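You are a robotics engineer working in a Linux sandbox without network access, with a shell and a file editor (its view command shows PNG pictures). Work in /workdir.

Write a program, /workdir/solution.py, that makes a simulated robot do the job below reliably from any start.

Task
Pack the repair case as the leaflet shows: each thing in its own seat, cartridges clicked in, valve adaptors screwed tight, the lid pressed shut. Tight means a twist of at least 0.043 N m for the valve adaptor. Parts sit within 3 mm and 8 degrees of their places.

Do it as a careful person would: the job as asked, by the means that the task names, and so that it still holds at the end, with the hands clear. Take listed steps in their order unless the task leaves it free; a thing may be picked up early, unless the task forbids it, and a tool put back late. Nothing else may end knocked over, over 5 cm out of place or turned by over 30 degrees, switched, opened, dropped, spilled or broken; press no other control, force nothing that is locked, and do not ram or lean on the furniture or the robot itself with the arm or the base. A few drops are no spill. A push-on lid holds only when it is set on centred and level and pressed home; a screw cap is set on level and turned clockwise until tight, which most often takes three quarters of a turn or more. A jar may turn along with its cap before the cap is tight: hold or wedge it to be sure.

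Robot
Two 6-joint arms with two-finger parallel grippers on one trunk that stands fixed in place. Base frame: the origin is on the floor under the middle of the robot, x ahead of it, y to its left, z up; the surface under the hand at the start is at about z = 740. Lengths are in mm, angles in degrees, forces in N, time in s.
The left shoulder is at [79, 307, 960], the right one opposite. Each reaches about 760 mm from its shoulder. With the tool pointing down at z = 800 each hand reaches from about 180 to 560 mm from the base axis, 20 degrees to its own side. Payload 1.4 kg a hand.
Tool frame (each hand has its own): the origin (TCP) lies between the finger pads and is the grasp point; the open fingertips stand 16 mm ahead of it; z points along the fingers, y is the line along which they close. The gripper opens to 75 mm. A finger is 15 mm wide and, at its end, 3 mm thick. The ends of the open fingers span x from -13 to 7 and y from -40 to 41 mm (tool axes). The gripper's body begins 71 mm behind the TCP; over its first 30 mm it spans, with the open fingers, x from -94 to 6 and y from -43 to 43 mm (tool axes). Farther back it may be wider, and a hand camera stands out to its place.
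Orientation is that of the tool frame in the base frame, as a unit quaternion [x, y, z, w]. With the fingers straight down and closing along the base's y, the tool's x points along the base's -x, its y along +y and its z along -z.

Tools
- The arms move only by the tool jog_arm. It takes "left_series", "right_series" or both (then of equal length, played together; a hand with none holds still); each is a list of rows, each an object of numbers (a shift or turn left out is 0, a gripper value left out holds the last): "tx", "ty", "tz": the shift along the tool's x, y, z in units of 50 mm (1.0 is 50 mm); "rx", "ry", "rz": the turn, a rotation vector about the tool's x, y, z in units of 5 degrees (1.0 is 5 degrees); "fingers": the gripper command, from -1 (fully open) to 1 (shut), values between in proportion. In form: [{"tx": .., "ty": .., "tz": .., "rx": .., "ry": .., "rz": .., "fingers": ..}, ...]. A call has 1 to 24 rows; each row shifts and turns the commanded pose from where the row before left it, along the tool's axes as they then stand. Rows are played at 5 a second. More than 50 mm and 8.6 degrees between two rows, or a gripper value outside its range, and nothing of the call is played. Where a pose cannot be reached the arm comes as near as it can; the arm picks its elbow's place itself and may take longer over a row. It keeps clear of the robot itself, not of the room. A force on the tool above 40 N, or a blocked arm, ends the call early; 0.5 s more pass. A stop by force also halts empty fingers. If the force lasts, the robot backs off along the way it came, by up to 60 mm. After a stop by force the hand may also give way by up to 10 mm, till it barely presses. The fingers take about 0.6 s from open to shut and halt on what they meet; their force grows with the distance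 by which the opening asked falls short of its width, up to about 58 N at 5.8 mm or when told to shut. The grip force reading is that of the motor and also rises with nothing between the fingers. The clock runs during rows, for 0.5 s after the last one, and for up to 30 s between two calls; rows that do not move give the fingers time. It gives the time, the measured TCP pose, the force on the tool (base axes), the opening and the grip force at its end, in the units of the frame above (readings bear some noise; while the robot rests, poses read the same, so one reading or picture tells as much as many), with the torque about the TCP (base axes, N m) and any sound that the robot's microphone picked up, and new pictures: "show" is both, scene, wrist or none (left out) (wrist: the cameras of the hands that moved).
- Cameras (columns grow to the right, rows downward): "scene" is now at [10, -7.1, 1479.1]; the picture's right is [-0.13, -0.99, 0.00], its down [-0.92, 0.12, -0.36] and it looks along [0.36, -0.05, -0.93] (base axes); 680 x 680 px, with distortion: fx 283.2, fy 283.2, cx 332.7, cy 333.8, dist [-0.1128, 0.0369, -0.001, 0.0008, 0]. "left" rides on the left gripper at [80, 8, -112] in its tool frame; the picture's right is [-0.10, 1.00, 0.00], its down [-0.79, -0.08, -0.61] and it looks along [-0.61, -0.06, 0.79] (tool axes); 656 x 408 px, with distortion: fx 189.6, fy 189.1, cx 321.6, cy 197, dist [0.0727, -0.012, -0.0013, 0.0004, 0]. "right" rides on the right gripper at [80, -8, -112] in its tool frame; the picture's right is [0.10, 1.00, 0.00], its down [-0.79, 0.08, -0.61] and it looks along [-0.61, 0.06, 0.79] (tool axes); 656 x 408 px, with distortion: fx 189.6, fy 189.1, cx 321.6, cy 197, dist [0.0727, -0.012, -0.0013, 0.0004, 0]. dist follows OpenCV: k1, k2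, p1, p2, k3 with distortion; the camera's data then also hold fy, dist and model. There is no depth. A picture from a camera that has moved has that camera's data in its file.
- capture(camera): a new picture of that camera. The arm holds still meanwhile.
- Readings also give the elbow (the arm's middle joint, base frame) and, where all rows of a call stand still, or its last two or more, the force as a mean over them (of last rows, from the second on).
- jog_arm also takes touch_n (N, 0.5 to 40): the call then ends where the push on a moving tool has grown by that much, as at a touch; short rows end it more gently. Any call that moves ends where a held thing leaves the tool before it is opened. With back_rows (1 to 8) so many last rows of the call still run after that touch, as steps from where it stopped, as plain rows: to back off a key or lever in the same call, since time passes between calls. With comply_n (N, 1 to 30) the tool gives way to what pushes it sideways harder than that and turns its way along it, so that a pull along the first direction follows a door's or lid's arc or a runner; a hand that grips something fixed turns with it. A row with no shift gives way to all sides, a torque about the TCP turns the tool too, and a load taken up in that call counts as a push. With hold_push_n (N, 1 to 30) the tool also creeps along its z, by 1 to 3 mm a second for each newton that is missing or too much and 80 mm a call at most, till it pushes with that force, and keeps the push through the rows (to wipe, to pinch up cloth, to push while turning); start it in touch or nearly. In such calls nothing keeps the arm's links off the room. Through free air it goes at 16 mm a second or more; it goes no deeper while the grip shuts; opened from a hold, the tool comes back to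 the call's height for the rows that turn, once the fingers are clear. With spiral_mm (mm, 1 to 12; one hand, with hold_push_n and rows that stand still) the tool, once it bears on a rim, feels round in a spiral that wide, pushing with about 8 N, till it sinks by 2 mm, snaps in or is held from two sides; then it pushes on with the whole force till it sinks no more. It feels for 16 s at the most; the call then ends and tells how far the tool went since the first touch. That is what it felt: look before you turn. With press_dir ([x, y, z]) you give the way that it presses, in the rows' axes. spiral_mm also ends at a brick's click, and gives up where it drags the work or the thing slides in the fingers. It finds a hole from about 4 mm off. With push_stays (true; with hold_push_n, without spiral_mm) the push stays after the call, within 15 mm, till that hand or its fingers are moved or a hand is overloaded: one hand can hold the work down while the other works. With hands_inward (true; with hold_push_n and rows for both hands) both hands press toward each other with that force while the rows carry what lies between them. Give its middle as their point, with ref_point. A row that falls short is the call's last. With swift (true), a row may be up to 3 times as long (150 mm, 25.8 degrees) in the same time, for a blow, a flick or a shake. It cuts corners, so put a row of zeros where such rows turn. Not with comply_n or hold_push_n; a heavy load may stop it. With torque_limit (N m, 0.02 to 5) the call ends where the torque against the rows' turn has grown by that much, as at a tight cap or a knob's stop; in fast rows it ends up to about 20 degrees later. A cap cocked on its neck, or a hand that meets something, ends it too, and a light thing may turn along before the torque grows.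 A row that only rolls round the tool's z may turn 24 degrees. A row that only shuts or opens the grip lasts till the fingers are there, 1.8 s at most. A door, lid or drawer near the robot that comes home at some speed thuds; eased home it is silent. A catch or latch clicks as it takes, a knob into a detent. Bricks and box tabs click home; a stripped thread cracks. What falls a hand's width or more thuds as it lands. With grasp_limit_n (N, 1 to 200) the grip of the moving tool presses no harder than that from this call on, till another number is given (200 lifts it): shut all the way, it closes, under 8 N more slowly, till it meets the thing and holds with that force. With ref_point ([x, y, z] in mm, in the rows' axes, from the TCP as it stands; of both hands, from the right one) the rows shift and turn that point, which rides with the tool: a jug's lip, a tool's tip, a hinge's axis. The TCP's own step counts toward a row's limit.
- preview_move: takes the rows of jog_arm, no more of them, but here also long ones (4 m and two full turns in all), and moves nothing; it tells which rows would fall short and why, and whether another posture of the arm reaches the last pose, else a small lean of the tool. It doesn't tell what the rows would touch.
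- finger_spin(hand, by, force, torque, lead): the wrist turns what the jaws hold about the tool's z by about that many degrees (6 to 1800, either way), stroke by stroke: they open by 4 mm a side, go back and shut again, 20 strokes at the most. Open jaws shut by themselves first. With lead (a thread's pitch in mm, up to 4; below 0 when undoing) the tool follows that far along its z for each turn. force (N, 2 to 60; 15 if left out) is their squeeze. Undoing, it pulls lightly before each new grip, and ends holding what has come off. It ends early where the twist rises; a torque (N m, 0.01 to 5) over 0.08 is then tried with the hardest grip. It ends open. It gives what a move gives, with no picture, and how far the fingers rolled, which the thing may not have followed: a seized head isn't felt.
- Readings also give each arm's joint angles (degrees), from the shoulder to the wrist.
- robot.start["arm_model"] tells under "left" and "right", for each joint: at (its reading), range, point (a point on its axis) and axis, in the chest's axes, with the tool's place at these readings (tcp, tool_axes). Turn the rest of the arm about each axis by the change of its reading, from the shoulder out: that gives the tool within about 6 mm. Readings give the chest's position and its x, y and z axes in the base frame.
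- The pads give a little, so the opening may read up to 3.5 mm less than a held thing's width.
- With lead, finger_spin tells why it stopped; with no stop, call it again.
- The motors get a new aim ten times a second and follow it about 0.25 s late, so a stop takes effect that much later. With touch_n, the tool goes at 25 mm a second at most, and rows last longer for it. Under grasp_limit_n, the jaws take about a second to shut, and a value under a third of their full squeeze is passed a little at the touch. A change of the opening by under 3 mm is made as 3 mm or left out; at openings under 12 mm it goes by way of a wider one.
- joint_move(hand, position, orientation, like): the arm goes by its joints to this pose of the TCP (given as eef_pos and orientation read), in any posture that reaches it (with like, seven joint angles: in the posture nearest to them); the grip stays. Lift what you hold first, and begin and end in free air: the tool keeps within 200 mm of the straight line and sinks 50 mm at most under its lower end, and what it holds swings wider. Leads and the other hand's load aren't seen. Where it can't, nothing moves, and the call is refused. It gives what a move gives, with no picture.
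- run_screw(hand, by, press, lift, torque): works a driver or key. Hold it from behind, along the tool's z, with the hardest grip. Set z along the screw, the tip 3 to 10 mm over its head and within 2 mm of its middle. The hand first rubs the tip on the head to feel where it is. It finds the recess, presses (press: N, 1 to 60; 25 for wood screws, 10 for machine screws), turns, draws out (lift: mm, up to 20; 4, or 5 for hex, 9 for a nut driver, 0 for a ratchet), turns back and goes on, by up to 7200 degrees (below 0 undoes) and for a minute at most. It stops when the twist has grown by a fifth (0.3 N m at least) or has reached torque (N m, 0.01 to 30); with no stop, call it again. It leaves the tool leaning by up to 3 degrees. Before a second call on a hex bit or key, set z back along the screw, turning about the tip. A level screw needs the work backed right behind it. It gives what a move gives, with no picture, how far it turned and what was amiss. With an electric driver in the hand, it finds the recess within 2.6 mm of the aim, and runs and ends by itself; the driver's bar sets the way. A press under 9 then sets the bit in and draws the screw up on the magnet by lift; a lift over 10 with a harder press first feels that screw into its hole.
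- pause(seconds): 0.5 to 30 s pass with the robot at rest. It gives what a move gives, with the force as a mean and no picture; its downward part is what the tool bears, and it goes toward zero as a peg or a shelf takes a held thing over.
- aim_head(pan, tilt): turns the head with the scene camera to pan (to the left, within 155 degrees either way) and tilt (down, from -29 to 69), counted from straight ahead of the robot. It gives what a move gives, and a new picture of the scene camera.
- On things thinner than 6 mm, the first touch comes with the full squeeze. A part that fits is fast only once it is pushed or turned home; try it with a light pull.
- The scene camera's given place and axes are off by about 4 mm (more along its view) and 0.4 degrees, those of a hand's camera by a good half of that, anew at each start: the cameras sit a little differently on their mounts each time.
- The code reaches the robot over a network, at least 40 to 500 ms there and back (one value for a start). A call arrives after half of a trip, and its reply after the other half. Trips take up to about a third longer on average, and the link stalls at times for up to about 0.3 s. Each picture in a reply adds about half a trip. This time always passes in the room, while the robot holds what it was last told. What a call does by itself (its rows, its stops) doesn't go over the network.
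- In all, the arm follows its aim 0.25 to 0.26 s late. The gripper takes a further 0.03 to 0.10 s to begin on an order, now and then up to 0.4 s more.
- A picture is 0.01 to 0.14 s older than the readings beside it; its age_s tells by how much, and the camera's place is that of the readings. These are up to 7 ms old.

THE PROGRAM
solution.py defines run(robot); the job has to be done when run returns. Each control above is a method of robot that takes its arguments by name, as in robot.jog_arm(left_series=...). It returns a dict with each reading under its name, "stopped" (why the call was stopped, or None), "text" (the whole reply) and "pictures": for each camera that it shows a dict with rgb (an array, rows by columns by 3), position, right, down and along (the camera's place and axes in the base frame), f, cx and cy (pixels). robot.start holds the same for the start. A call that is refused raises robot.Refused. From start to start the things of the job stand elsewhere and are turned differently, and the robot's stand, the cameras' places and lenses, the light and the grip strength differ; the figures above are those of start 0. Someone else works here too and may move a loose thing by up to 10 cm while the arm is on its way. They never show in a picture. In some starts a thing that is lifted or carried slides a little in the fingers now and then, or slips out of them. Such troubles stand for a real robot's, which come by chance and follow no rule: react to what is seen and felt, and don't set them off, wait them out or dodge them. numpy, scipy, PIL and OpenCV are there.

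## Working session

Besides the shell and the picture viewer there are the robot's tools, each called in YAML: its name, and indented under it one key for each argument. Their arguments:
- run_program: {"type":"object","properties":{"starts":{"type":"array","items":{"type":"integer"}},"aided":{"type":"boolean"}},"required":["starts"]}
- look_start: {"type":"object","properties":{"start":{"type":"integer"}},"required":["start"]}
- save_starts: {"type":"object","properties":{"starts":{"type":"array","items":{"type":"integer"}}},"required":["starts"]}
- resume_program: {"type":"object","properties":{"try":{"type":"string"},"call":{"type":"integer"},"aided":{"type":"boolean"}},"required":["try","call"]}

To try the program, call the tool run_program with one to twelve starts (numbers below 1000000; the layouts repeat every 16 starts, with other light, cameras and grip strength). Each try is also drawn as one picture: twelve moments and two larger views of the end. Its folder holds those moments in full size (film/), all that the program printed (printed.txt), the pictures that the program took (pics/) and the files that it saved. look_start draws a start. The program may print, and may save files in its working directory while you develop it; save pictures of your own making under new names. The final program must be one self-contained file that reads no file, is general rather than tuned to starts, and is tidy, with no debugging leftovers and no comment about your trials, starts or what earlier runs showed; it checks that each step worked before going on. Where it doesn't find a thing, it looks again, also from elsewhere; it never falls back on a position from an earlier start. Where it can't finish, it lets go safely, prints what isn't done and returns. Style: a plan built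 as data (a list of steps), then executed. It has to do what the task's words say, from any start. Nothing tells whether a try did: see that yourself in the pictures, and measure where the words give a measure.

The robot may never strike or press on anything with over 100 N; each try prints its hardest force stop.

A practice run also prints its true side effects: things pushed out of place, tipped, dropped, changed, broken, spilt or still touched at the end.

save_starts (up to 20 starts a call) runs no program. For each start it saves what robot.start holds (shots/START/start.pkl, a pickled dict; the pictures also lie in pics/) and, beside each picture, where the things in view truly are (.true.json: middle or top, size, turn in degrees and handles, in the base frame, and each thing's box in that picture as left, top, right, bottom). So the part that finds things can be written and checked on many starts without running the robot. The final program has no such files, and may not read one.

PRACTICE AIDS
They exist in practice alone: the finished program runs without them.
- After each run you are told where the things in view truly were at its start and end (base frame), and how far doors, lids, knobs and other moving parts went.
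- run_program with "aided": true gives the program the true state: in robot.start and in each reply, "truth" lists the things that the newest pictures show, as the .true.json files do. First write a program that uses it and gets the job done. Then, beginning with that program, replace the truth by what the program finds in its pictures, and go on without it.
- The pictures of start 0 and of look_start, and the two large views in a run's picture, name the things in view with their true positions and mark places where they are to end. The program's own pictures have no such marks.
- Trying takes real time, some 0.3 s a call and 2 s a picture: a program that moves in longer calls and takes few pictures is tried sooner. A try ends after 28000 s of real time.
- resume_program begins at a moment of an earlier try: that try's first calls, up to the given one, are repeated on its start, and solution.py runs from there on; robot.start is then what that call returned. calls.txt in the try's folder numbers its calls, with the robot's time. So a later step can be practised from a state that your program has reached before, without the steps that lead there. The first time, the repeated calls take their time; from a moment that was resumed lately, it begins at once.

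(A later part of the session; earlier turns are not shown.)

```bash
cd /workdir; cat src/h_arm.py src/i_room.py src/j_calibrate.py
```

```text
# ---------------------------------------------------------------- the arms

FINGER = loft([(z, back, front, 0.3, thick) for z, back, front, thick in (
    (15, -5.3, 2, 1.1), (12.5, -7.2, 6.8, 2), (3.9, -15.2, 5.5, 4.8), (-9, -24, 5, 7.2),
    (-26, -35, 6, 12.8), (-46, -50, 6, 21.6), (-59, -59, 7, 24))], (50, 50, 50), 8)
PALM = joined([box((-94, 12), (-64, 64), (-104, -57), BLACK, 12), box((-80, -6), (-36, 36), (-190, -104), BLACK, 12)])
FULL_OPENING = 75.0
TRAIL = np.array([0.45, 1.7, 0.9, 0.8, 0.8, 0.92])
PLAY = np.array([0.4, 0.0, 0.0, 0.3, 0.3, 0.15])
STIFFNESS = np.array([80.0, 80.0, 80.0, 10.0, 10.0, 10.0])


def fingers_mesh(opening):
    one = FINGER.moved(shift(y=opening / 2))
    return joined([one, one.moved(np.diag([1.0, -1, 1, 1]))])


class Arm:
    """One arm. `joints` are its true angles as far as they are known; `aim` is the pose its motors were given."""

    def __init__(self, robot, side):
        self.robot, self.side = robot, side
        self.offsets, self.slack = np.zeros(6), np.zeros(6)
        self.chest, self.frame, self.local_frames = np.eye(4), np.eye(4), []
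        self.load, self.grasp, self.parked = None, None, False
        self.readings = read_joints(side, robot.start)
        self.aim, self.in_step = tool_pose(side, self.readings), False
        self.mount = inverse(self.aim) @ Picture(robot.start["pictures"][side]).camera
        self.trail = {1: TRAIL.copy(), -1: TRAIL.copy()}
        self.note(robot.start)

    @property
    def joints(self):
        return self.readings + self.slack + self.offsets

    @property
    def tool(self):
        return self.tool_at(self.joints)

    def tool_at(self, joints):
        return self.frame @ tool_pose(self.side, joints)

    def solve(self, tools):
        return joints_for(self.side, inverse(self.frame) @ tools)

    def correct(self, change):
        """Take in that the hand, hereabouts, truly is elsewhere by a change of pose."""
        self.frame = change @ self.frame
        self.local_frames.insert(0, (self.tool[:2, 3], self.frame))

    def recall_frame(self, place):
        """Use the correction that was last made near a place, if there is one."""
        self.frame = next((frame for spot, frame in self.local_frames if norm(spot - place[:2]) < 110), self.chest)

    def note(self, reply):
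        readings = read_joints(self.side, reply)
        self.slack = np.clip(self.slack + self.readings - readings, -PLAY / 2, PLAY / 2)
        self.readings, self.opening, self.reply = readings, reply[self.side + "_width"], reply
        return reply

    def call(self, control, **arguments):
        try:
            return self.note(getattr(self.robot, control)(**arguments))
        except self.robot.Refused as refusal:
            raise Trouble(f"the robot refused {control}: {refusal}") from refusal

    def lose_step(self):
        self.aim, self.in_step = tool_pose(self.side, self.readings), False

    def regain_step(self):
        """Give the motors a known aim again. The hand has to be in free air."""
        if not self.in_step:
            angles = np.clip(self.readings, JOINT_RANGE[0] + 1, JOINT_RANGE[1] - 1)
            aim = tool_pose(self.side, angles)
            self.call("joint_move", hand=self.side, position=aim[:3, 3].tolist(), like=np.insert(angles, 2, 0).tolist(),
                      orientation=Rotation.from_matrix(aim[:3, :3]).as_quat().tolist())
            self.aim, self.in_step = aim, True

    def jog(self, rows, **options):
        reply = self.call("jog_arm", **{self.side + "_series": rows}, **options)
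        if reply["stopped"] or any(words in reply["text"] for words in ("out of reach", "would meet")):
            self.lose_step()
            return False
        return True

    def send(self, aims, **options):
        """Take the motors' aim through joint angles, one set a row. Tells whether all were played."""
        rows = []
        for target in tool_pose(self.side, np.clip(np.asarray(aims) - self.offsets, *JOINT_RANGE)):
            whole = to_six(inverse(self.aim) @ target)
            for left in range(math.ceil(max(norm(whole[:3]) / 48, norm(whole[3:]) / 8.3, 0.1)), 0, -1):
                step = to_six(inverse(self.aim) @ target) / left
                rows.append(dict(zip(("tx", "ty", "tz", "rx", "ry", "rz"), (step / [50, 50, 50, 5, 5, 5]).tolist())))
                self.aim = self.aim @ from_six(step)
        return all(self.jog(rows[first:first + 24], **options) for first in range(0, len(rows), 24))

    def lead(self, way):
        """How far the aim has to run ahead of joints that are to move the given ways."""
        return np.where(way > 0, self.trail[1] + PLAY / 2, 0) - np.where(way < 0, self.trail[-1] + PLAY / 2, 0)

    def follow(self, path, linger=2, learn=True):
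        """Move the joints along a path with the aim ahead by their friction, then let the aim rest on its end."""
        start, path = self.joints, np.asarray(path)
        steps = np.diff(np.vstack([start, path]), axis=0)
        ways = np.sign(steps) * (np.abs(steps) > 0.004)
        aims = path + self.lead(ways)
        if not self.send([*aims, *[aims[-1]] * linger, path[-1]]):
            return False
        moved = np.abs(path[-1] - path[max(0, len(path) - 6)]) > 0.5
        for way, trail in self.trail.items():
            short = np.clip((path[-1] - self.joints) * way, -0.6, 0.6) * (moved & (ways[-1] == way) & learn)
            trail[:] = np.clip(trail + 0.2 * short, 0.4 * TRAIL, 1.8 * TRAIL)
        return True

    def glide(self, goal, pace=4.0, **options):
        """Move the tool straight to a pose, by about `pace` mm a row."""
        start = self.tool
        whole = to_six(inverse(start) @ goal)
        count = max(5, math.ceil(max(norm(whole[:3]), 4 * norm(whole[3:])) / pace))
        shares = np.linspace(0, 1, count + 1)[1:]
        poses = np.array([between(start, goal, share * (1.6 - 0.6 * share)) for share in shares])
        return self.follow(self.solve(poses), **options)

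    def nudge(self, change):
        """Turn some joints by a little; the others stay stuck in their friction."""
        change = np.where(np.abs(change) > 0.04, change, 0)
        return self.follow(self.joints + np.outer([0.5, 1], change), learn=False)

    def trim(self, point, goal, yaw=None, within=0.3):
        """Bring a point of the tool over a place, and the tool to a heading, by the smooth wrist joints alone."""
        for _ in range(4):
            miss = goal[:2] - carry(self.tool, point)[:2]
            turn = 0.0 if yaw is None else wrapped(yaw - yaw_of(self.tool, 1))
            if norm(miss) < within and abs(turn) < 0.25:
                break
            slope = leverage(self.side, self.joints, point)[[0, 1, 5], 3:]
            change = np.linalg.solve(slope.T @ slope + 0.02 * np.eye(3), slope.T @ [*miss, turn])
            self.nudge(np.concatenate([np.zeros(3), np.clip(change, -3, 3)]))

    def sink(self, point, gap, depth):
        """Lower a point of the tool by `gap` with the shoulder alone, then straight on by `depth`."""
        slope = leverage(self.side, self.joints, point)
        first = np.eye(6)[1] * -gap / slope[2, 1]
        second = np.zeros(6)
        second[[1, 3, 4]] = np.linalg.solve(slope[:3, [1, 3, 4]], [0, 0, -depth])
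        shares = np.linspace(0, 1, 5)[1:, None]
        return self.follow(self.joints + np.vstack([first * shares, first + second * shares]), learn=False)

    def drift(self, point, gap):
        """How far a point of the tool goes sideways while the shoulder lowers it by `gap`."""
        slope = leverage(self.side, self.joints, point)[:3, 1]
        return slope * -gap / slope[2]

    def touch_down(self, most=40.0, step=8.0):
        """Lower the tool in short steps till it rests on something. Tells whether it does."""
        start = self.tool
        for depth in np.arange(step, most + step, step):
            self.glide(shift(z=-depth) @ start, learn=False)
            if start[2, 3] - self.tool[2, 3] < depth - 4.5:
                return True
        return False

    def press(self, point, force, rows=4):
        """Push with a point of the tool, by a force in the base frame's axes, and let off again.

        Returns what the robot told of the push.
        """
        bend = leverage(self.side, self.joints, point)[:3].T @ force * np.degrees(1) ** 2 / 1000 / STIFFNESS
        self.send(self.joints + np.outer(np.minimum(np.arange(1, rows + 3) / rows, 1), bend))
        told, start = self.reply["text"], self.joints
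        self.send([start + bend / 2, start, start])
        return told

    def open_to(self, opening):
        self.jog([{"fingers": float(np.clip(1 - 2 * opening / FULL_OPENING, -1, 1))}])

    def shut(self, force):
        self.jog([{"fingers": 1.0}] + [{"tx": 0.0}] * 3, grasp_limit_n=force)

    def look(self, with_fingers=False):
        """A picture from the hand's camera, with the hand itself blanked out."""
        self.jog([{"tx": 0.0}], show="wrist")
        picture = Picture(self.reply["pictures"][self.side])
        picture.camera = self.tool @ self.mount
        parts = [PALM] if with_fingers else [PALM, fingers_mesh(self.opening)]
        return picture.without([part.moved(self.tool) for part in parts])


# ---------------------------------------------------------------- room to move

MAP_CORNER, MAP_SHAPE = np.array([-100, -1000]), (2000, 1200)
DECK = box((-100, 150), (-432, 432), (BENCH_Z, 895), BLACK, 40)
CAMERA_BOX = box((-15, 15), (-22, 22), (-23, 1), BLACK, 10).moved(shift(80, 0, -112) @ turn_y(-37.6))


def spots_on(mesh, spacing):
    """Points that cover a mesh about evenly."""
    points = np.concatenate([mesh.corners(), mesh.quads.mean(1), ((mesh.quads + np.roll(mesh.quads, 1, 1)) / 2).reshape(-1, 3)])
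    return points[np.unique(np.rint(points / spacing), axis=0, return_index=True)[1]]


BODY_SPOTS = spots_on(joined([box((-94, 8), (-48, 48), (-101, -69), BLACK, 12), box((-86, -2), (-60, 60), (-190, -101), BLACK, 12),
                              CAMERA_BOX]), 20)
FINGER_SPOTS = np.vstack([spots_on(FINGER.only(FINGER.quads[..., 2].min(1) > 0), 2.5), spots_on(FINGER, 10)]) + [0, 0, 1]


def finger_spots(opening):
    one = carry(shift(y=np.asarray(opening) / 2), FINGER_SPOTS)
    return np.concatenate([one, one * [1, -1, 1]], -2)


def lowest(frame, points):
    """How high the lowest of some points is over the bench."""
    return carry(frame, points)[..., 2].min(-1) - BENCH_Z


class Terrain:
    """How high things stand over the bench, widened by a small and by a large margin."""

    def __init__(self, fixtures, meshes):
        heights = fixtures.copy()
        for mesh in meshes:
            stamp(heights, mesh, MAP_CORNER, base=BENCH_Z)
        self.tight, self.loose = (cv2.dilate(heights, np.ones((size, size), np.uint8)) for size in (3, 25))

    def room(self, points, tight=False):
        """The least height of each set of points over what is under them."""
        columns, rows = np.moveaxis(np.clip(points[..., :2] - MAP_CORNER + 0.5, 0, np.array(MAP_SHAPE[::-1]) - 1).astype(int), -1, 0)
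        return (points[..., 2] - BENCH_Z - (self.tight if tight else self.loose)[rows, columns]).min(-1)


def paced(side, corners, pace):
    """Joint angles through the given ones, spaced for about `pace` mm a row."""
    tools = tool_pose(side, corners)
    lengths = np.maximum(norm(np.diff(tools[:, :3, 3], axis=0)), 4 * np.abs(np.diff(corners, axis=0)).max(1)) + 1e-6
    marks = np.concatenate([[0], np.cumsum(lengths)])
    shares = np.linspace(0, 1, 4 + math.ceil(marks[-1] / pace))[1:]
    eased = shares - np.sin(2 * np.pi * shares) / (2 * np.pi) * min(0.7, 0.2 + 4 / len(shares))
    return np.column_stack([np.interp(eased * marks[-1], marks, angles) for angles in corners.T])


def route(arm, goal, spots, terrain, margin=22.0):
    """Joint angles up, across and down to a tool pose, as low as is safe, or None."""
    start = arm.tool
    for level in np.arange(min(start[2, 3], goal[2, 3]), 1120, 12):
        rise, fall = (shift(z=np.linspace(0, max(level - end[2, 3], 0), 8)) @ end for end in (start, goal))
        across = arm.tool_at(np.linspace(arm.solve(rise[-1]), arm.solve(fall[-1]), 48))
        across[:, 2, 3] = np.linspace(rise[-1, 2, 3], fall[-1, 2, 3], 48)
        joints = np.clip(arm.solve(np.concatenate([rise, across, fall[::-1]])), JOINT_RANGE[0] + 2, JOINT_RANGE[1] - 2)
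        if terrain.room(carry(arm.tool_at(joints[7:-7]), spots)).min() > margin:
            return joints
    return None


def parking(side):
    return shift(170, -520 * SIGNS[side], 1010) @ turn_z(-50 * SIGNS[side]) @ DOWN


# ---------------------------------------------------------------- where the hands truly are

def find_mount(arm):
    """Correct the place of the hand's camera by where it sees the open fingers."""
    picture = arm.look(with_fingers=True)
    picture.hidden[238:] = True
    found = match(picture, painter(fingers_mesh(arm.opening), flat=True), inverse(arm.mount),
                  [4, 4, 4, 0.01, 0.01, 0.01], (2.5, 1.5, 1.0, 0.7))
    return inverse(found.view) if found.score > 0.6 else None


def viewpoints(arm, target, terrain, count):
    """Tool poses that look at a point from postures as unlike as can be."""
    yaw, tilt, roll, aside, distance = np.array(list(itertools.product(
        range(-135, 136, 15), (-25, -10, 5, 20, 35), (-25, 0, 25), (-22, 0, 22), (240, 300, 380)))).T
    turns = turn_z(yaw) @ turn_y(-tilt) @ turn_x(roll) @ DOWN
    eyes = turns @ arm.mount @ turn_x(10) @ turn_y(aside) @ shift(z=distance)
    tools = pose(target - eyes[:, :3, 3]) @ turns
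    joints = arm.solve(tools)
    fit = (joint_room(joints) > 8) & (-eyes[:, 2, 2] > 0.6) & (tools[:, 0, 3] > 260) & (tools[:, 2, 3] < 1020)
    fit[fit] = terrain.room(carry(tools[fit], np.vstack([BODY_SPOTS, finger_spots(FULL_OPENING)]))) > 50
    if not fit.any():
        return []
    tools, joints, cost = tools[fit], joints[fit], (np.abs(aside) + np.abs(roll) + np.abs(distance - 300) / 4)[fit]
    chosen = [np.argmin(cost + np.abs(joints[:, 5]) / 2)]
    while len(chosen) < count:
        apart = norm((joints[:, None] - joints[chosen]) * [1, 1, 1, 1, 1.3, 0.5]).min(1)
        chosen.append(np.argmax(apart - 0.3 * cost))
    return list(tools[chosen])


def fit_arms(arms, sightings, mounts, case):
    """Give the arms the offsets, chest and camera mounts that agree best with their views of the case.

    Returns the case's pose.
    """
    def apply(values):
        chest = shift(z=960) @ from_six(values[3:9]) @ shift(z=-960)
        for arm, own in zip(arms, values[9:].reshape(2, 12)):
            arm.chest, arm.frame, arm.offsets, arm.mount = chest, chest, own[:6], mounts[arm] @ from_six(own[6:])
        return case @ shift(values[0], values[1]) @ turn_z(values[2])

    def misses(scaled):
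        place = apply(scaled * spread)
        seen = np.array([arm.tool_at(angles + arm.offsets) @ arm.mount @ view for arm, angles, view in sightings])
        return np.concatenate([(to_six(inverse(place) @ seen) / [1.4, 1.4, 1.0, 0.25, 0.25, 0.3]).ravel(), scaled])

    spread = np.array([4, 4, 0.7] + [3, 3, 3, 1, 1, 1.5] + 2 * ([2.0] * 6 + [0.3, 0.3, 1.0, 0.25, 0.25, 0.25]))
    return apply(least_squares(misses, np.zeros(len(spread)), loss="soft_l1", f_scale=2.5).x * spread)
```

```bash
cd /workdir; cat src/k_grasp.py src/l_bench.py src/m_hands.py
```

```text
# ---------------------------------------------------------------- choosing grasps

PINCH = np.array([-1.0, 0.0, 7.5])
TILT_STEP = 7.5
RELAY_COST = 6.0
HOVER = 42.0


def grasps_of(kind):
    """Tool poses in a thing's frame, in rows of growing tilt, and what each costs."""
    steps = 18 if kind.topples else 7
    along, side = np.array(kind.holds).T[..., None]
    tilt = TILT_STEP * np.arange(-steps, steps + 1)
    grasps = shift(along, 0, kind.tips + PINCH[2]) @ turn_z(side) @ turn_y(-tilt) @ DOWN @ pose(-PINCH)
    return grasps, np.abs(along - along[0]) / 12 + 2 * (side == 90) + 0 * tilt


def lifted(tools, opening, least):
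    """Tool poses raised till the fingertips are at least so high over the bench."""
    return shift(z=np.maximum(least - lowest(tools, finger_spots(opening)[::3]), 0)) @ tools


def rated(arm, tools, opening, terrain):
    """How awkward tool poses are for an arm: infinite where it does not get there or meets something."""
    cost = np.full(tools.shape[:-2], np.inf)
    fit = (tools[..., 2, 2] < -0.6) & (np.abs(tools[..., 2, 1]) < 0.2)
    slack = np.minimum(*(joint_room(arm.solve(shift(z=z) @ tools[fit])) for z in (0, HOVER)))
    fit[fit], slack = slack > 3.5, slack[slack > 3.5]
    body = terrain.room(carry(tools[fit], BODY_SPOTS))
    opening = np.broadcast_to(opening, fit.shape)[fit]
    snug, wide = (terrain.room(carry(tools[fit], finger_spots(opening + more)), tight=True) for more in (0, 8))
    awkward = lean_of(tools[fit] @ DOWN) / 8 + 16 / slack + 25 / np.maximum(body, 1) + 1.5 * (wide < 0) + 2 * (snug < 0)
    cost[fit] = np.where((body > 4) & (snug > -1.5), awkward, np.inf)
    return cost


def seat_tools(kind, place, grasps):
    """Tool poses that hold a thing in its seat, for each of its spins."""
    spins = turn_z(np.reshape(kind.spins, (-1,) + (1,) * (grasps.ndim - 2)))
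    return place @ spins @ shift(z=max(0.0, kind.rim + 1.5 - kind.tips) * (kind.rim < 5)) @ grasps


@dataclass
class Move:
    """Where an arm takes a thing and, unless it goes straight to its seat, where the tool sets it down and how it then rests."""
    cost: float
    arm: Arm
    take: np.ndarray
    leave: np.ndarray = None
    rest: np.ndarray = None


def plan_move(arms, thing, place, terrain, spots, shunned=()):
    """The next move on the cheapest way of a thing to a place, by way of free spots on the bench if need be."""
    kind = thing.kind
    grasps, grasp_cost = grasps_of(kind)
    spins, widths = turn_z(np.reshape(kind.spins, (-1, 1, 1))), kind.width_for(grasps)

    def table(arm, rest):
        tools = lifted(rest @ spins @ grasps, kind.width, 2.0)
        cost = rated(arm, tools, widths + 12, terrain) + grasp_cost
        for other, tool in shunned:
            apart = to_six(inverse(tool) @ tools.reshape(-1, 4, 4)).reshape(*cost.shape, 6)
            cost += 7 * (other is arm) * (norm(apart[..., :3]) < 30) * (norm(apart[..., 3:]) < 25)
        return cost.min(0), np.take_along_axis(tools, cost.argmin(0)[None, ..., None, None], 0)[0]

    onward = np.array([rated(arm, seat_tools(kind, place, grasps), widths + 5, terrain).min(0) for arm in arms])
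    if kind.name == "valve adaptor":
        onward[:, lean_of(grasps @ DOWN) > 1] = np.inf
    taking, take_tools = map(np.array, zip(*(table(arm, thing.pose) for arm in arms)))
    direct = onward.copy()
    rests = [shift(*spot, BENCH_Z) @ turn_z(yaw) @ rest for spot in spots for way, rest in enumerate(kind.rests())
             for yaw in range(0, 360 // (2 if len(kind.spins) == 2 else 1), 30 if way or kind.spins != ROUND else 360)]
    if rests and (taking + direct).min() > RELAY_COST + 4:
        costs, tools = (np.array([[entry[i] for entry in row] for row in rows])
                        for rows in [[[table(arm, rest) for arm in arms] for rest in rests]] for i in (0, 1))
        leans = np.arange(-2, 3) if kind.name == "valve adaptor" else np.arange(-1, 2) if kind.topples else np.arange(1)
        tilts = np.clip(np.arange(costs.shape[-1])[:, None] + leans, 0, costs.shape[-1] - 1)
        detour = np.array([norm(rest[:2, 3] - thing.pose[:2, 3]) + norm(rest[:2, 3] - place[:2, 3]) for rest in rests]) / 400
        leaving = costs[..., tilts] + 0.8 * np.abs(leans) + RELAY_COST + detour[:, None, None, None, None]
        for _ in range(3):
            by_way = leaving + (costs + onward).min((1, 2, 3))[:, None, None, None, None]
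            onward = np.minimum(direct, by_way.min((0, 4)))
    best = np.unravel_index((taking + onward).argmin(), taking.shape)
    move = Move(taking[best] + onward[best], arms[best[0]], take_tools[best])
    if onward[best] < direct[best]:
        rest, lean = np.unravel_index(by_way[(slice(None), *best)].argmin(), (len(rests), len(leans)))
        move.leave, move.rest = tools[rest, best[0], best[1], tilts[best[2], lean]], rests[rest]
    return move if np.isfinite(move.cost) else None


# ---------------------------------------------------------------- what is on the bench

class Bench:
    """The case, the things and the fixtures, as they were last seen."""

    def __init__(self):
        self.case, self.things = None, []
        self.fixtures = np.zeros(MAP_SHAPE, np.uint8)
        self.firm = np.zeros(MAP_SHAPE, bool)
        stamp(self.fixtures, DECK, MAP_CORNER, base=BENCH_Z)
        for side in SIGNS:
            cv2.circle(self.fixtures, (arm_base(side)[:2] - MAP_CORNER).astype(int).tolist(), 112, 255, -1)

    def move_case(self, case):
        for thing in self.things:
            if thing.seat is not None:
                thing.pose = case @ inverse(self.case) @ thing.pose
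        self.case = case

    def meshes(self, *but):
        return [thing.mesh for thing in self.things if thing not in but]

    def terrain(self, *but):
        return Terrain(self.fixtures, self.meshes(*but) + ([] if self.case is None else [CASE_MESH.moved(self.case)]))

    def free_spots(self, thing, terrain, toward, count=10):
        """Places with room to set a thing down, well within reach and spread out."""
        spots = np.mgrid[250:540:20, -560:561:20].reshape(2, -1).T
        radius = thing.kind.size.max() / 2 + 24
        blocked = ((terrain.tight > 0) | ~self.firm).astype(np.uint8)
        columns, rows = (spots - MAP_CORNER).T
        room = cv2.distanceTransform(1 - blocked, cv2.DIST_L2, 3)[rows, columns]
        reach = np.array([norm(spots - arm_base(side)[:2]) for side in SIGNS])
        cost = (norm(spots - thing.pose[:2, 3]) + norm(spots - toward[:2])) / 4 + np.abs(reach - 380).min(0) / 3
        cost = np.where(room > radius, cost - 2 * np.minimum(room - radius, 30), np.inf)
        chosen = []
        while len(chosen) < count:
            shared = np.where(reach.max(0) < 470, cost, np.inf)
            best = (shared if len(chosen) % 2 and np.isfinite(shared).any() else cost).argmin()
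            if np.isinf(cost[best]):
                break
            chosen.append(spots[best])
            cost[norm(spots - spots[best]) < 70] = np.inf
        return chosen


# ---------------------------------------------------------------- taking and placing

FINE = (1.6, 1.0, 0.7)


def meeting_point(sightings, height, height_spread, size):
    """The point that agrees best with some lines of sight, each from an eye to a measured point, and with a height."""
    normal = np.diag([0, 0, height_spread ** -2])
    pull = normal @ [0, 0, height]
    for (eye, point), spread in zip(sightings[::-1], (0.4, 1.0)):
        along = np.outer(point - eye, point - eye) / norm(point - eye) ** 2
        weight = (np.eye(3) - along) / spread ** 2 + along / (220 / size) ** 2
        normal, pull = normal + weight, pull + weight @ point
    return np.linalg.solve(normal, pull)


class Hands:
    """Moves of the two arms over the bench."""

    def __init__(self, robot):
        self.robot, self.bench = robot, Bench()
        self.arms = [Arm(robot, side) for side in SIGNS]

    def travel(self, arm, goal, pace=28.0):
        """Go up, across and down to a tool pose, with the other arm out of the way."""
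        for other in self.arms:
            if other is not arm and not other.parked and not np.allclose(goal, parking(arm.side)):
                self.park(other)
        if not arm.in_step:
            arm.glide(shift(z=np.clip(BENCH_Z + 110 - arm.tool[2, 3], 0, 45)) @ arm.tool, learn=False)
            arm.regain_step()
        arm.parked = False
        arm.recall_frame(goal[:3, 3])
        spots = [BODY_SPOTS, finger_spots(arm.opening)[::4]]
        if arm.load:
            spots.append(carry(inverse(arm.grasp), spots_on(arm.load.kind.mesh, 8)))
        joints = route(arm, goal, np.vstack(spots), self.bench.terrain(arm.load))
        if joints is None:
            raise Trouble("there is no free way for the arm")
        self.check(arm, arm.follow(paced(arm.side, joints, pace)))

    def check(self, arm, played=True):
        if arm.load and arm.opening < arm.load.kind.width_for(arm.grasp) * 0.4:
            raise Trouble(f"the {arm.load.kind.name} has left the fingers")
        if not played:
            raise Trouble("the arm was stopped")

    def park(self, arm):
        if not arm.parked:
            self.travel(arm, parking(arm.side), 40)
            arm.parked = True

    def sight_case(self, arm, picture):
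        """Measure the case in a hand's picture; it also shows how high and level the hand truly is."""
        bench = self.bench
        clear = picture.without(bench.meshes(), 3)
        focus = shift(*np.clip(carry(inverse(bench.case), arm.tool[:3, 3])[:2], np.negative(CASE_HALF), CASE_HALF))
        view = picture.view_of(bench.case)
        found = match(clear, paint_case, view, [8, 8, 6, 1.5, 1.5, 3], (3.0, *FINE))
        for reach in (30, 80):
            if found.score < 0.6:
                found = match(clear, paint_case, slide(clear, paint_case, view, 4, reach), [30, 30, 10, 3, 3, 10], (6, 4, 3, 2, *FINE))
        if found.score < 0.6:
            raise Trouble("the case is not where it was")
        seen = picture.camera @ found.view
        level = shift(*(seen @ focus)[:2, 3], BENCH_Z) @ turn_z(yaw_of(seen)) @ inverse(focus)
        arm.correct(level @ inverse(seen))
        picture.camera = arm.tool @ arm.mount
        bench.move_case(level)

    def backdrop(self, picture, thing):
        """What the picture would show of the case without a thing."""
        image = picture.rgb.copy()
        drawing = paint_case(picture, picture.view_of(self.bench.case), 2)
        if drawing is not None:
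            inside = drawing.cover > 0.5
            image[drawing.window][inside] = cv2.GaussianBlur(drawing.colour, (0, 0), 0.4)[inside]
            image[drawing.window][~inside] = BENCH_COLOUR
        return image

    def sight_load(self, arm, at_case=False, height_spread=0.6):
        """Measure how the held thing sits in the fingers and, over the case, the case as well."""
        thing, picture = arm.load, arm.look()
        thing.pose = arm.tool @ inverse(arm.grasp)
        if at_case:
            self.sight_case(arm, picture)
        backdrop = self.backdrop(picture, thing) if at_case else None
        guess, across = arm.tool @ inverse(arm.grasp), turn_z(yaw_of(arm.tool, 1) - 90)[:3, :3]
        turning = 0.01 if thing.kind.spins == ROUND else 0.5
        spread = [2, 0.7, height_spread, 0.7, 2.5, turning]
        found, score = measured(picture, thing.kind.mesh, guess, spread, FINE, across, backdrop=backdrop)
        if score < 0.55:
            wide = measured(picture, thing.kind.mesh, guess, [5, 1, 5, 2, 20, turning], (3, 2.2, *FINE), across, 12, backdrop)
            found, score = max((found, score), wide, key=lambda pair: pair[1])
        mark("load", side=arm.side, kind=thing.kind.name, guess=guess, found=found, score=score, camera=picture.camera, tool=arm.tool, case=self.bench.case)
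        if score < 0.35:
            raise Trouble(f"the {thing.kind.name} does not show in the fingers")
        thing.pose, arm.grasp = found, inverse(found) @ arm.tool

    def sight_thing(self, arm, thing, reach):
        """The line of sight to a thing on the bench, whose pose is brought up to date."""
        picture = arm.look().without(self.bench.meshes(thing), 0)
        kind = thing.kind
        turning = 0.01 if kind.spins == ROUND and lean_of(thing.pose) < 45 else 12
        found, score = measured(picture, kind.mesh, thing.pose, [15, 15, 8, 0.05, 0.05, turning],
                                (2.5, *FINE) if reach else FINE, reach=reach)
        mark("thing", side=arm.side, kind=kind.name, guess=thing.pose, found=found, score=score, camera=picture.camera, tool=arm.tool)
        if score < 0.5:
            raise Trouble(f"the {kind.name} is not where it was")
        sighting = picture.camera[:3, 3], carry(found, kind.centre)
        height = thing.centre[2]
        centre = meeting_point([sighting], height, 2.5, kind.size.max())
        thing.pose = shift(*(centre - sighting[1])[:2], height - sighting[1][2]) @ found
        return sighting

    def settle(self, arm, goal, within):
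        """Bring the fingertips to a pose, to within a margin of its height."""
        arm.glide(goal)
        for _ in range(5):
            high = carry(arm.tool, PINCH)[2] - carry(goal, PINCH)[2]
            if abs(high) < within:
                break
            if high < 0:
                arm.glide(shift(z=7) @ goal, learn=False)
            arm.sink(PINCH, carry(arm.tool, PINCH)[2] - carry(goal, PINCH)[2], 0)
        arm.trim(PINCH, carry(goal, PINCH), yaw_of(goal, 1), 0.6)

    def take(self, arm, thing, tool):
        """Look at a thing, feel for the bench beside it, and close the fingers on it. Tells whether it was where it was thought."""
        kind, grasp, before = thing.kind, inverse(thing.pose) @ tool, thing.pose
        terrain, width = self.bench.terrain(thing), float(kind.width_for(grasp))
        opening = next((width + more for more in (30, 22, 16) if terrain.room(carry(tool, finger_spots(width + more + 8)), True) > 0),
                       width + 12)
        arm.open_to(opening)
        self.travel(arm, shift(z=HOVER) @ tool)
        sightings = [self.sight_thing(arm, thing, 40)]
        change = to_six(inverse(before) @ thing.pose)
        if norm(change[:3]) > 25 or norm(change[3:]) > 12:
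            return False
        tool = thing.pose @ grasp
        grounded = shift(z=-lowest(tool, finger_spots(opening))) @ tool
        feel = terrain.room(carry(grounded, BODY_SPOTS)) > 3
        self.check(arm, arm.glide(shift(z=9 if feel else 4) @ (grounded if feel else tool), 5))
        if feel:
            if not arm.touch_down():
                raise Trouble("the fingers did not find the bench")
            arm.send([arm.joints])
            rise = np.array([0, 0, -lowest(arm.tool, finger_spots(arm.opening))])
            arm.correct(pose(rise))
            sightings = [(eye + rise, point + rise) for eye, point in sightings]
            thing.pose = pose(meeting_point(sightings, thing.centre[2], 0.4, kind.size.max()) - thing.centre) @ thing.pose
            mark("touch", rise=rise[2])
        sightings.append(self.sight_thing(arm, thing, 8))
        centre = meeting_point(sightings, thing.centre[2], 0.4 if feel else 5, kind.size.max())
        arm.correct(shift(z=thing.centre[2] - centre[2]))
        thing.pose = shift(*(centre - thing.centre)[:2]) @ thing.pose
        self.settle(arm, thing.pose @ grasp, 1.2 if kind.tips < 8 else 2.5)
        arm.shut(kind.grip)
        self.hold(arm, thing, width)
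        return True

    def hold(self, arm, thing, width):
        """Note that the fingers have drawn a thing to their middle, and lift it."""
        kind = thing.kind
        mark("shut", opening=arm.opening, off=to_six(inverse(thing.pose) @ arm.tool @ pose(PINCH) @ DOWN))
        if not 0.45 * width < arm.opening < width + 3:
            arm.open_to(width + 20)
            raise Trouble(f"the fingers missed the {kind.name}")
        squared, pinch = thing.pose, carry(arm.tool, PINCH)
        if kind.spins != ROUND or lean_of(thing.pose) > 45:
            squared = pose(pinch) @ turn_z(wrapped(yaw_of(arm.tool, 1) - yaw_of(thing.pose, 1), 90)) @ pose(-pinch) @ squared
        aside = carry(inverse(arm.tool) @ squared, kind.centre)[1]
        arm.load, arm.grasp = thing, inverse(squared) @ arm.tool @ shift(y=aside)
        thing.seat = None
        self.check(arm, arm.glide(shift(z=28) @ arm.tool))
        self.sight_load(arm)

    def let_go(self, arm, more=8.0):
        thing = arm.load
        thing.pose = arm.tool @ inverse(arm.grasp)
        arm.open_to(arm.opening + more)
        arm.load = None
        arm.glide(shift(z=HOVER) @ arm.tool, 2.5, learn=False)
        return thing

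    def set_down(self, arm, tool, rest):
        """Stand the held thing on the bench, from a tool pose that leaves it resting as given."""
        thing = arm.load
        held = carry(inverse(arm.grasp), thing.kind.outline)
        tool = shift(z=12 - lowest(tool, np.vstack([held, finger_spots(arm.opening)]))) @ tool
        self.travel(arm, shift(z=12) @ tool)
        self.check(arm, arm.glide(tool))
        arm.touch_down(step=7)
        self.check(arm)
        arm.send([arm.joints])
        arm.correct(shift(z=-lowest(arm.tool, np.vstack([held, finger_spots(arm.opening)]))))
        self.let_go(arm, 18)
        lying = lean_of(rest) > 45
        turn = 0.0 if thing.kind.spins == ROUND and not lying else wrapped(yaw_of(thing.pose, 2 * lying) - yaw_of(rest, 2 * lying))
        centre = carry(rest, thing.kind.centre)
        thing.pose = shift(*thing.centre[:2]) @ turn_z(turn) @ shift(*-centre[:2]) @ rest

    def insert(self, arm, seat):
        """Bring the held thing over its seat by the hand's camera and lower it in. Returns its place in the case."""
        bench, thing = self.bench, arm.load
        kind = thing.kind
        cost = rated(arm, seat_tools(kind, bench.case @ seat, arm.grasp), arm.opening + 5, bench.terrain(thing))
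        if np.isinf(cost).all():
            raise Trouble(f"the {kind.name} cannot get to its seat as it is held")
        seat = seat @ turn_z(kind.spins[cost.argmin()])
        self.travel(arm, bench.case @ seat @ shift(z=kind.rim + 20) @ arm.grasp)

        def foot():
            return inverse(arm.grasp)[:3, 3]

        def gap():
            return carry(inverse(bench.case @ seat) @ arm.tool @ inverse(arm.grasp), kind.outline)[:, 2].min() - kind.rim

        def aim_at(offset):
            target = bench.case @ seat
            point = target[:3, 3] + offset - arm.drift(foot(), max(gap(), 0) + 0.3)
            heading = None if kind.spins == ROUND else yaw_of(target @ arm.grasp, 1)
            miss = norm((carry(arm.tool, foot()) - point)[:2])
            arm.trim(foot(), point, heading, 0.25)
            return miss

        misses = 0
        for _ in range(16):
            self.sight_load(arm, at_case=True)
            off = inverse(bench.case @ seat) @ thing.pose
            offset = turn_z(yaw_of(arm.tool))[:3, :3] @ [*SEARCH[misses], 0]
            mark("over", off=to_six(off), gap=gap())
            if not 0.5 < gap() < 8 or norm(off[:2, 3]) > 6 or lean_of(off) > 3:
                self.check(arm, arm.glide(pose(-arm.drift(foot(), 3.5) * [1, 1, 0]) @ bench.case @ seat @ shift(z=kind.rim + 3.5) @ arm.grasp, 2.5))
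                aim_at(offset)
            elif aim_at(offset) < 1.0:
                self.check(arm, arm.sink(foot(), gap() + 0.3, kind.rim + 2))
                mark("sunk", gap=gap(), off=to_six(inverse(bench.case @ seat) @ arm.tool @ inverse(arm.grasp)))
                if gap() < -0.45 * min(kind.rim, kind.tips + 2):
                    return seat
                misses += 1
                if misses == len(SEARCH):
                    break
                arm.send([arm.joints])
                arm.grasp = inverse(shift(z=-np.clip(gap(), -2, 2)) @ arm.tool @ inverse(arm.grasp)) @ arm.tool
                arm.sink(foot(), -4, 0)
        raise Trouble(f"the {kind.name} does not go into its seat")


SEARCH = [(0, 0), (0, 0), (0.9, 0), (-0.9, 0), (0, 0.9), (0, -0.9), (1.8, 0), (-1.8, 0)]
```

```bash
cd /workdir; cat dev/y4.py dev/wrap.py dev/show.py dev/env.py build.sh; ls runs; ls runs/015_start0 | head; cat runs/015_start0/printed.txt | head -60
```

```text
np.set_printoptions(linewidth=200,suppress=True,precision=1)
NM={'rim tape':'rim tape','patch tin':'patch tin','round spoke key':'spoke key','brake pad':'brake pad','marking chalk':'chalk','glue pot':'glue pot','inflator head':'inflator head','lamp cell':'lamp cell','gas cartridge':'cartridge','valve adaptor':'valve adaptor'}
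def aided_setup(robot):
    H=Hands(robot); B=H.bench
    for a in H.arms: H.park(a)
    r=robot.aim_head(pan=0,tilt=60); T=r['truth']; P=Picture(r['pictures']['scene'])
    B.fixtures[:,max(int(t['centre'][0]) for t in T)+100+70:]=255; B.firm[400:1500,400:700]=True
    for t in T:
        F=shift(*t['centre'][:2],740)@turn_z(t['yaw']); n=t['name']
        if 'repair' in n: B.case=F
        elif 'lever' in n:
            c=sample(P.rgb,P.pixels(P.view_of(F)[None,:3,3]))[0]; B.things.append(Thing(KINDS[('yellow','green','blue')[c.argmax()]+' lever'],F))
        elif n in NM:
            k=KINDS[NM[n]]; B.things.append(Thing(k,F@turn_z(90*('pad' in n))@k.rests()[-1 if 'adaptor' in n else 0]))
        else: stamp(B.fixtures,box((-140,140),(-84,84),(0,62),BLACK,50).moved(F),MAP_CORNER,base=740)
    S=[]; mounts={a:a.mount for a in H.arms}; true=B.case
    for a in H.arms:
        for i,v in enumerate(viewpoints(a,B.case[:3,3],B.terrain(),6)):
            H.travel(a,v,40)
            if i==0: mounts[a]=a.mount=find_mount(a)
            P=a.look(); f=match(P,paint_case,slide(P,paint_case,P.view_of(B.case),3,45),[30,30,30,5,5,5],(4,3,2,*FINE))
            if f.score>.5: S.append((a,a.joints-a.offsets,f.view)); B.case=fit_arms(H.arms,S,mounts,true)
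    return H
def run(robot):
    H=aided_setup(robot); B=H.bench; used={}
    for name in ['spoke key','patch tin','brake pad','lamp cell','inflator head','glue pot','blue lever','yellow lever','cartridge','rim tape','chalk']:
        k=KINDS[name]; t=min([t for t in B.things if t.kind is k and t.seat is None],key=lambda t:t.pose[0,3]); seat=k.seats[0]; mark('begin',kind=name)
        try:
            for it in range(4):
                ter=B.terrain(t); m=plan_move(H.arms,t,B.case@seat,ter,B.free_spots(t,ter,(B.case@seat)[:3,3]))
                if not H.take(m.arm,t,m.take): continue
                if m.leave is not None: H.set_down(m.arm,m.leave,m.rest); continue
                s=H.insert(m.arm,seat); a=m.arm
                for F in ((10,20,30,38) if name=='cartridge' else (4,)):
                    txt=a.press(PINCH,[0,0,-F]); mark('press',F=F,z=(inverse(B.case@s)@a.tool@inverse(a.grasp))[2,3],text=[l for l in txt.split('\n') if 'sound' in l or 'click' in l])
                    if 'click' in txt: break
                H.let_go(a); t.seat=s; t.pose=B.case@s; a.look(); mark('done',side=a.side,camera=a.tool@a.mount,tool=a.tool,case=B.case,kind=name,found=t.pose,guess=t.pose,score=1); break
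        except Trouble as e:
            print(name,e); mark('trouble',why=str(e))
            for a in H.arms:
                if a.load: H.let_go(a)
    for a in H.arms: H.park(a)
    robot.aim_head(pan=0,tilt=60)


# ================= dev wrapper
import pickle as _pk, time as _tm, traceback as _tb
class _Log:
    def __init__(s,r): s._r=r; s.start=r.start; s.Refused=r.Refused; s.log=[('start',{},r.start)]; s.tag=''
    def __getattr__(s,name):
        def f(**k):
            try: out=getattr(s._r,name)(**k)
            except s.Refused as e: s.log.append((name,k,str(e))); raise
            s.log.append((name,k,out)); return out
        return f
NOTES=[]
def mark(tag,**k): NOTES.append((tag,len(_ROBOT.log)-1,k))
_run=run
def run(robot):
    global _ROBOT
    _ROBOT=_Log(robot); t=_tm.time()
    try: _run(_ROBOT)
    except Exception: print(_tb.format_exc()[-1500:])
    finally:
        _pk.dump(_ROBOT.log,open('log.pkl','wb')); _pk.dump(NOTES,open('notes.pkl','wb')); print('real',round(_tm.time()-t),'cpu',round(_tm.process_time()))
from env import *
import numpy as np
np.set_printoptions(linewidth=220,suppress=True,precision=1)
globals().update(load_src('a'))
def lines(d):
    for t,i,k in pickle.load(open(d+'/notes.pkl','rb')):
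        if t in('load','thing','done'): e=k['found']@inverse(k['guess']); c=k['guess'][:3,3]; s=f"{t}{i} {k['score']:.2f} {np.r_[carry(e,c)-c,to_six(e)[3:]]}" if t!='done' else f'done{i}'
        else: s=f"{t}{i} "+' '.join(f'{a}={np.round(b,1) if not isinstance(b,(str,list)) else b}' for a,b in k.items() if not(isinstance(b,np.ndarray) and b.ndim>1))
        yield t,' '.join(s.split())
if __name__=='__main__':
    on=len(sys.argv)<3
    for t,s in lines(sys.argv[1]):
        if t=='begin': on=len(sys.argv)<3 or any(w in s for w in sys.argv[2:])
        if on: print(('\n' if t=='begin' else '')+s,end=' | ')
import glob,pickle,sys,os
from PIL import Image
def load_src(*names):
    g={}
    import types
    m=types.ModuleType('sol'); sys.modules['sol']=m
    for f in sorted(glob.glob('/workdir/src/*.py')):
        if names and os.path.basename(f)[0] not in names: continue
        exec(compile(open(f).read(),f,'exec'),m.__dict__)
    return {k:v for k,v in m.__dict__.items() if not k.startswith('__')}
def montage(ims,cols,path,scale=1):
    import numpy as np
    ims=[Image.fromarray(np.clip(i,0,255).astype('uint8')) for i in ims]
    if scale!=1: ims=[i.resize((int(i.width*scale),int(i.height*scale)),Image.BICUBIC) for i in ims]
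    w=max(i.width for i in ims); h=max(i.height for i in ims)
    M=Image.new('RGB',(w*cols,h*((len(ims)+cols-1)//cols)))
    for k,i in enumerate(ims): M.paste(i,((k%cols)*w,(k//cols)*h))
    M.save(path)
#!/bin/bash
# usage: build.sh [dev files...]  (no args: final build)
cd /workdir
if [ $# -eq 0 ]; then cat src/*.py > solution.py; else cat src/*.py "$@" dev/wrap.py > solution.py; fi
python3 -c "import ast;ast.parse(open('/workdir/solution.py').read())" && wc -l solution.py
002_start5
003_start5
004_start7
005_start7
006_start7
007_start10
008_start10
009_start26
010_start0
010_start1
010_start2
010_start3
010_start4
010_start5
010_start6
010_start7
011_start10
011_start11
011_start12
011_start13
011_start14
011_start15
011_start8
011_start9
012_start0
013_start0
014_start0
015_start0
calls.txt
film
film.png
log.pkl
notes.pkl
pics
printed.txt
solution.py
spoke key the case is not where it was
brake pad the brake pad does not go into its seat
lamp cell the lamp cell does not go into its seat
inflator head the inflator head does not go into its seat
blue lever the blue lever cannot get to its seat as it is held
yellow lever the yellow lever does not go into its seat
cartridge the cartridge does not go into its seat
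rim tape the case is not where it was
chalk the chalk does not show in the fingers
real 2378 cpu 58
```

```bash
cd /workdir/dev; python3 show.py ../runs/015_start0 spoke patch brake lamp
```

```text
begin42 kind=spoke key | thing48 0.70 [ 0.6 5.1 -0.5 0. 0. 0. ] | touch53 rise=3.0 | thing54 0.78 [-4. -5.8 0.6 0. 0. 0. ] | shut60 opening=28.5 off=[ -0.4 -1. 11.6 -28.2 -20.5 -102.1] | load62 0.82 [ 0.7 0.1 0.1 0.3 0.9 -0. ] | load64 0.46 [ 5. -3.1 6.2 10. 4.4 0. ] | over64 off=[ 0.2 -1.8 34.9 9.8 -6.9 -0.1] gap=18.0 | load70 0.42 [ 3.8 -1.7 -1.9 0.9 -2.2 -0. ] | over70 off=[ 1.2 -7.4 14.9 -1.4 -1.7 0.1] gap=0.6 | load76 0.44 [-0.5 0.6 -0.5 0.5 0.2 -0. ] | over76 off=[ 2.2 -4.9 17.1 0. 0.6 1.8] gap=3.2 | load81 0.43 [-1. 0.3 -0.3 0.4 0.3 0. ] | over81 off=[ 1.8 -4. 17. 1.2 1.8 3.7] gap=2.7 | load86 0.36 [-0.9 0.3 -0.2 0.5 0.7 0. ] | over86 off=[ 1.6 -3.1 16.9 2.7 3.1 5.4] gap=2.1 | load92 0.48 [ 0.6 0.5 -0.2 0.4 0.3 -0. ] | over92 off=[ 2. -4.5 15.1 0.8 1.9 2. ] gap=0.8 | load97 0.42 [-3.7 3. -2.1 19.1 21.2 0. ] | over97 off=[ 2.8 0.4 13. 29.3 -3.3 4.5] gap=-8.0 | load105 0.64 [ 1.6 -2.1 -0.3 -1.4 -1. 0. ] | over105 off=[-3.8 0.1 43.8 -1.2 0.2 -0.8] gap=29.7 | load111 0.54 [ 3.5 -4.8 0.5 1. 1.4 -0. ] | over111 off=[-5.4 -9.5 43.3 0.6 0.8 -1.1] gap=29.2 | trouble117 why=the case is not where it was | 
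begin119 kind=patch tin | thing125 0.80 [ 5.5 0.4 -3.7 -0. -0. 0. ] | touch129 rise=1.8 | thing130 0.80 [-3.3 4. -2.3 -0. -0. 0. ] | shut135 opening=38.1 off=[-0.5 -0. 14.5 -0.4 0.9 15. ] | load137 0.59 [ 4.6 -5.6 -2.8 -3.3 -2.4 0. ] | load140 0.70 [ 0.1 0. -0.1 -2. -0.7 -0. ] | over140 off=[-12.1 -4.1 21.4 -1.1 2.4 0.2] gap=16.0 | load146 0.69 [ 0.4 -0.1 0.3 -0.2 -0.3 -0. ] | over146 off=[ 3.7 0.8 7.4 0.3 -0.1 0.4] gap=2.8 | load149 0.69 [-0. -0.3 0.2 -0.4 -0.2 0. ] | over149 off=[ 1.2 -2.3 8.3 -0.7 1. 0.4] gap=3.4 | sunk152 gap=-5.1 off=[ 0.7 -1.6 -0.2 -0.2 1.2 0.4] | press154 F=4 z=-0.2 text=[] | done157 | 
begin157 kind=brake pad | thing160 0.75 [ 8. 4.8 -2. 0. -0. -0.7] | touch164 rise=-0.8 | thing165 0.74 [-1. 0.2 -0.6 0. -0. -0.2] | shut171 opening=39.3 off=[-0.4 0.4 14.9 -0.1 0.4 90. ] | load173 0.69 [ 0.9 0.6 0.1 -0.3 -4.6 0. ] | load176 0.51 [ -0.5 2.4 6.9 -15.8 0.2 -0.1] | over176 off=[ 3.3 -4. 30.6 16. -0.6 -0.2] gap=24.4 | load183 0.50 [-0.2 -3.4 -0.1 -6.5 0.1 0.1] | over183 off=[-2.2 0.3 24.7 2.8 -0.1 -0.1] gap=19.9 | load189 0.39 [-0.3 0.1 0.1 -1.7 -0. -0.1] | over189 off=[-6.1 0.6 22.1 -0.5 1.2 -0. ] gap=17.1 | load195 0.37 [-0.1 0.1 0.1 -0.6 0. -0.1] | over195 off=[-6.9 1. 22.1 -0.4 1.4 -0. ] gap=17.1 | load201 0.37 [-0.6 0.3 5. -0.2 -0.1 0. ] | over201 off=[-7. 1.2 26.8 -0.9 1.5 0.2] gap=21.7 | load207 0.43 [-0.6 -1.4 3.6 -5.1 0. -0.1] | over207 off=[-9.5 3. 30.1 3.1 2.7 0.2] gap=24.3 | load213 0.44 [-0.6 -0.7 3.3 -1.3 -0.1 -0. ] | over213 off=[-12.1 6.5 32.9 -2.7 4. 0.1] gap=26.7 | load219 0.47 [-0.3 0.4 1.5 2.4 0. -0.1] | over219 off=[-13.7 5. 36.9 -6.7 5.3 0.3] gap=29.9 | load225 0.44 [-0.1 0.2 0.6 0.9 -0.2 0.1] | over225 off=[-14.5 5.8 36.2 -7.3 6.3 0.6] gap=28.7 | load231 0.44 [-0.1 0.1 1.4 1.1 -0.1 0.1] | over231 off=[-14.4 5.4 37.6 -7. 5.7 0.6] gap=30.3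 | load237 0.45 [-0. 0.2 0. 0.8 0. -0.1] | over237 off=[-17.2 6.3 36.1 -6.8 6.2 0.3] gap=28.7 | load243 0.45 [-0. 0.1 -0. 0.8 0.1 -0.1] | over243 off=[-14.6 6.1 36.3 -6.9 5.3 0.5] gap=29.2 | load249 0.45 [ 0.4 2.4 -0.9 9.4 0.2 -0.1] | over249 off=[-15.5 3.5 34.7 -15.4 5.2 -0. ] gap=26.9 | load256 0.51 [ 0.6 0.1 -2.4 2. 0.2 -0.1] | over256 off=[-16.6 0.5 32.1 -5.1 3.9 0.1] gap=25.7 | load262 0.54 [ 0.4 0. -1.7 1.3 0.2 0. ] | over262 off=[-16. 1.4 30. -5.9 3.3 0.1] gap=23.8 | load268 0.56 [ 0.3 -0.2 -2.2 0.8 0.7 0. ] | over268 off=[-15.1 1.8 27.6 -5.1 2.3 0.1] gap=21.8 | trouble273 why=the brake pad does not go into its seat | 
begin275 kind=lamp cell | thing279 0.97 [ 3.1 5.5 2.1 -0. -0. 0. ] | touch283 rise=-0.9 | thing284 0.72 [-0.8 1.8 -2.8 0. -0. 0. ] | shut289 opening=11.4 off=[ -0.2 -0. 17.7 -0.4 0.7 -75. ] | load291 0.69 [-2.4 2.1 0.1 2.1 1.1 -0. ] | load294 0.55 [ 0.3 -0.2 -0. -0.5 0.2 -0. ] | over294 off=[-0.4 -1.8 27.9 -0.7 0.1 0.7] gap=18.9 | load300 0.61 [ 0.1 2.1 0. 3. 0.3 -0. ] | over300 off=[0.4 1.2 7.9 2.5 1.4 0.2] gap=-1.4 | load306 0.65 [-0.4 -0.9 0. 0. 0.2 0. ] | over306 off=[-0.5 0.4 6.8 -0.2 0.5 0.5] gap=-2.2 | load312 0.55 [-0.7 3.9 -3.6 0.8 0.4 0. ] | over312 off=[-0.7 -0.7 5.7 0.4 1.2 -0.1] gap=-3.4 | load318 0.52 [-1.1 -1.8 -0.7 -2.2 1.1 0. ] | over318 off=[-0.8 0. 7.4 -2.3 1.1 0.4] gap=-1.9 | load324 0.54 [-0.7 4.2 -1.8 9.9 0.6 -0. ] | over324 off=[-1.1 -0.3 5.7 9. 3.9 -0. ] gap=-4.3 | load330 0.60 [ 1.4 -1.7 0. -2.5 -0.3 0. ] | over330 off=[-2.2 0.1 9.3 -2.1 -0.1 0.5] gap=0.1 | load336 0.62 [-1.2 3.3 -1.2 8.8 0.8 0. ] | over336 off=[-1.2 0.2 7.6 8.4 3.8 -0.1] gap=-2.3 | load340 0.56 [-1.5 -0.9 -0.1 -1.9 0.6 0. ] | over340 off=[ 0.4 0.8 8.9 -1.4 0.2 0.1] gap=-0.2 | load346 0.58 [ 0.9 -12. 2.7 -23.4 0.2 0. ] | over346 off=[ 1.3 -14.2 13.1 -22.6 -5.1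 -0. ] gap=1.8 | load353 0.45 [ 0.2 1.2 0.2 2.2 0.6 -0. ] | over353 off=[2.6 0.7 8.5 1.8 1.3 0.2] gap=-0.7 | load359 0.49 [ 1.2 -0.4 0.8 -1.2 -0. 0. ] | over359 off=[-3.2 1.5 9.5 -1.2 1.3 0.2] gap=0.4 | load365 0.48 [ 0.5 -0.3 0. -0.7 0.1 -0. ] | over365 off=[ 3.8 -2.8 10. -0.8 -0.5 0.1] gap=0.9 | load370 0.62 [-0.8 2.5 -1.1 5. 2.4 -0. ] | over370 off=[-0.4 1.8 9.6 4. 3.7 0.2] gap=0.1 | load376 0.63 [ 0.1 -0.7 -0. -1.2 0.3 0. ] | over376 off=[-0.3 1.6 9.7 -0.9 0.6 0.3] gap=0.6 | load381 0.67 [ 0.9 1.2 0.1 0.6 -0.1 -0. ] | over381 off=[-1.6 0.5 9.2 -1. 1.2 0.2] gap=0.0 | trouble386 why=the lamp cell does not go into its seat | 
```

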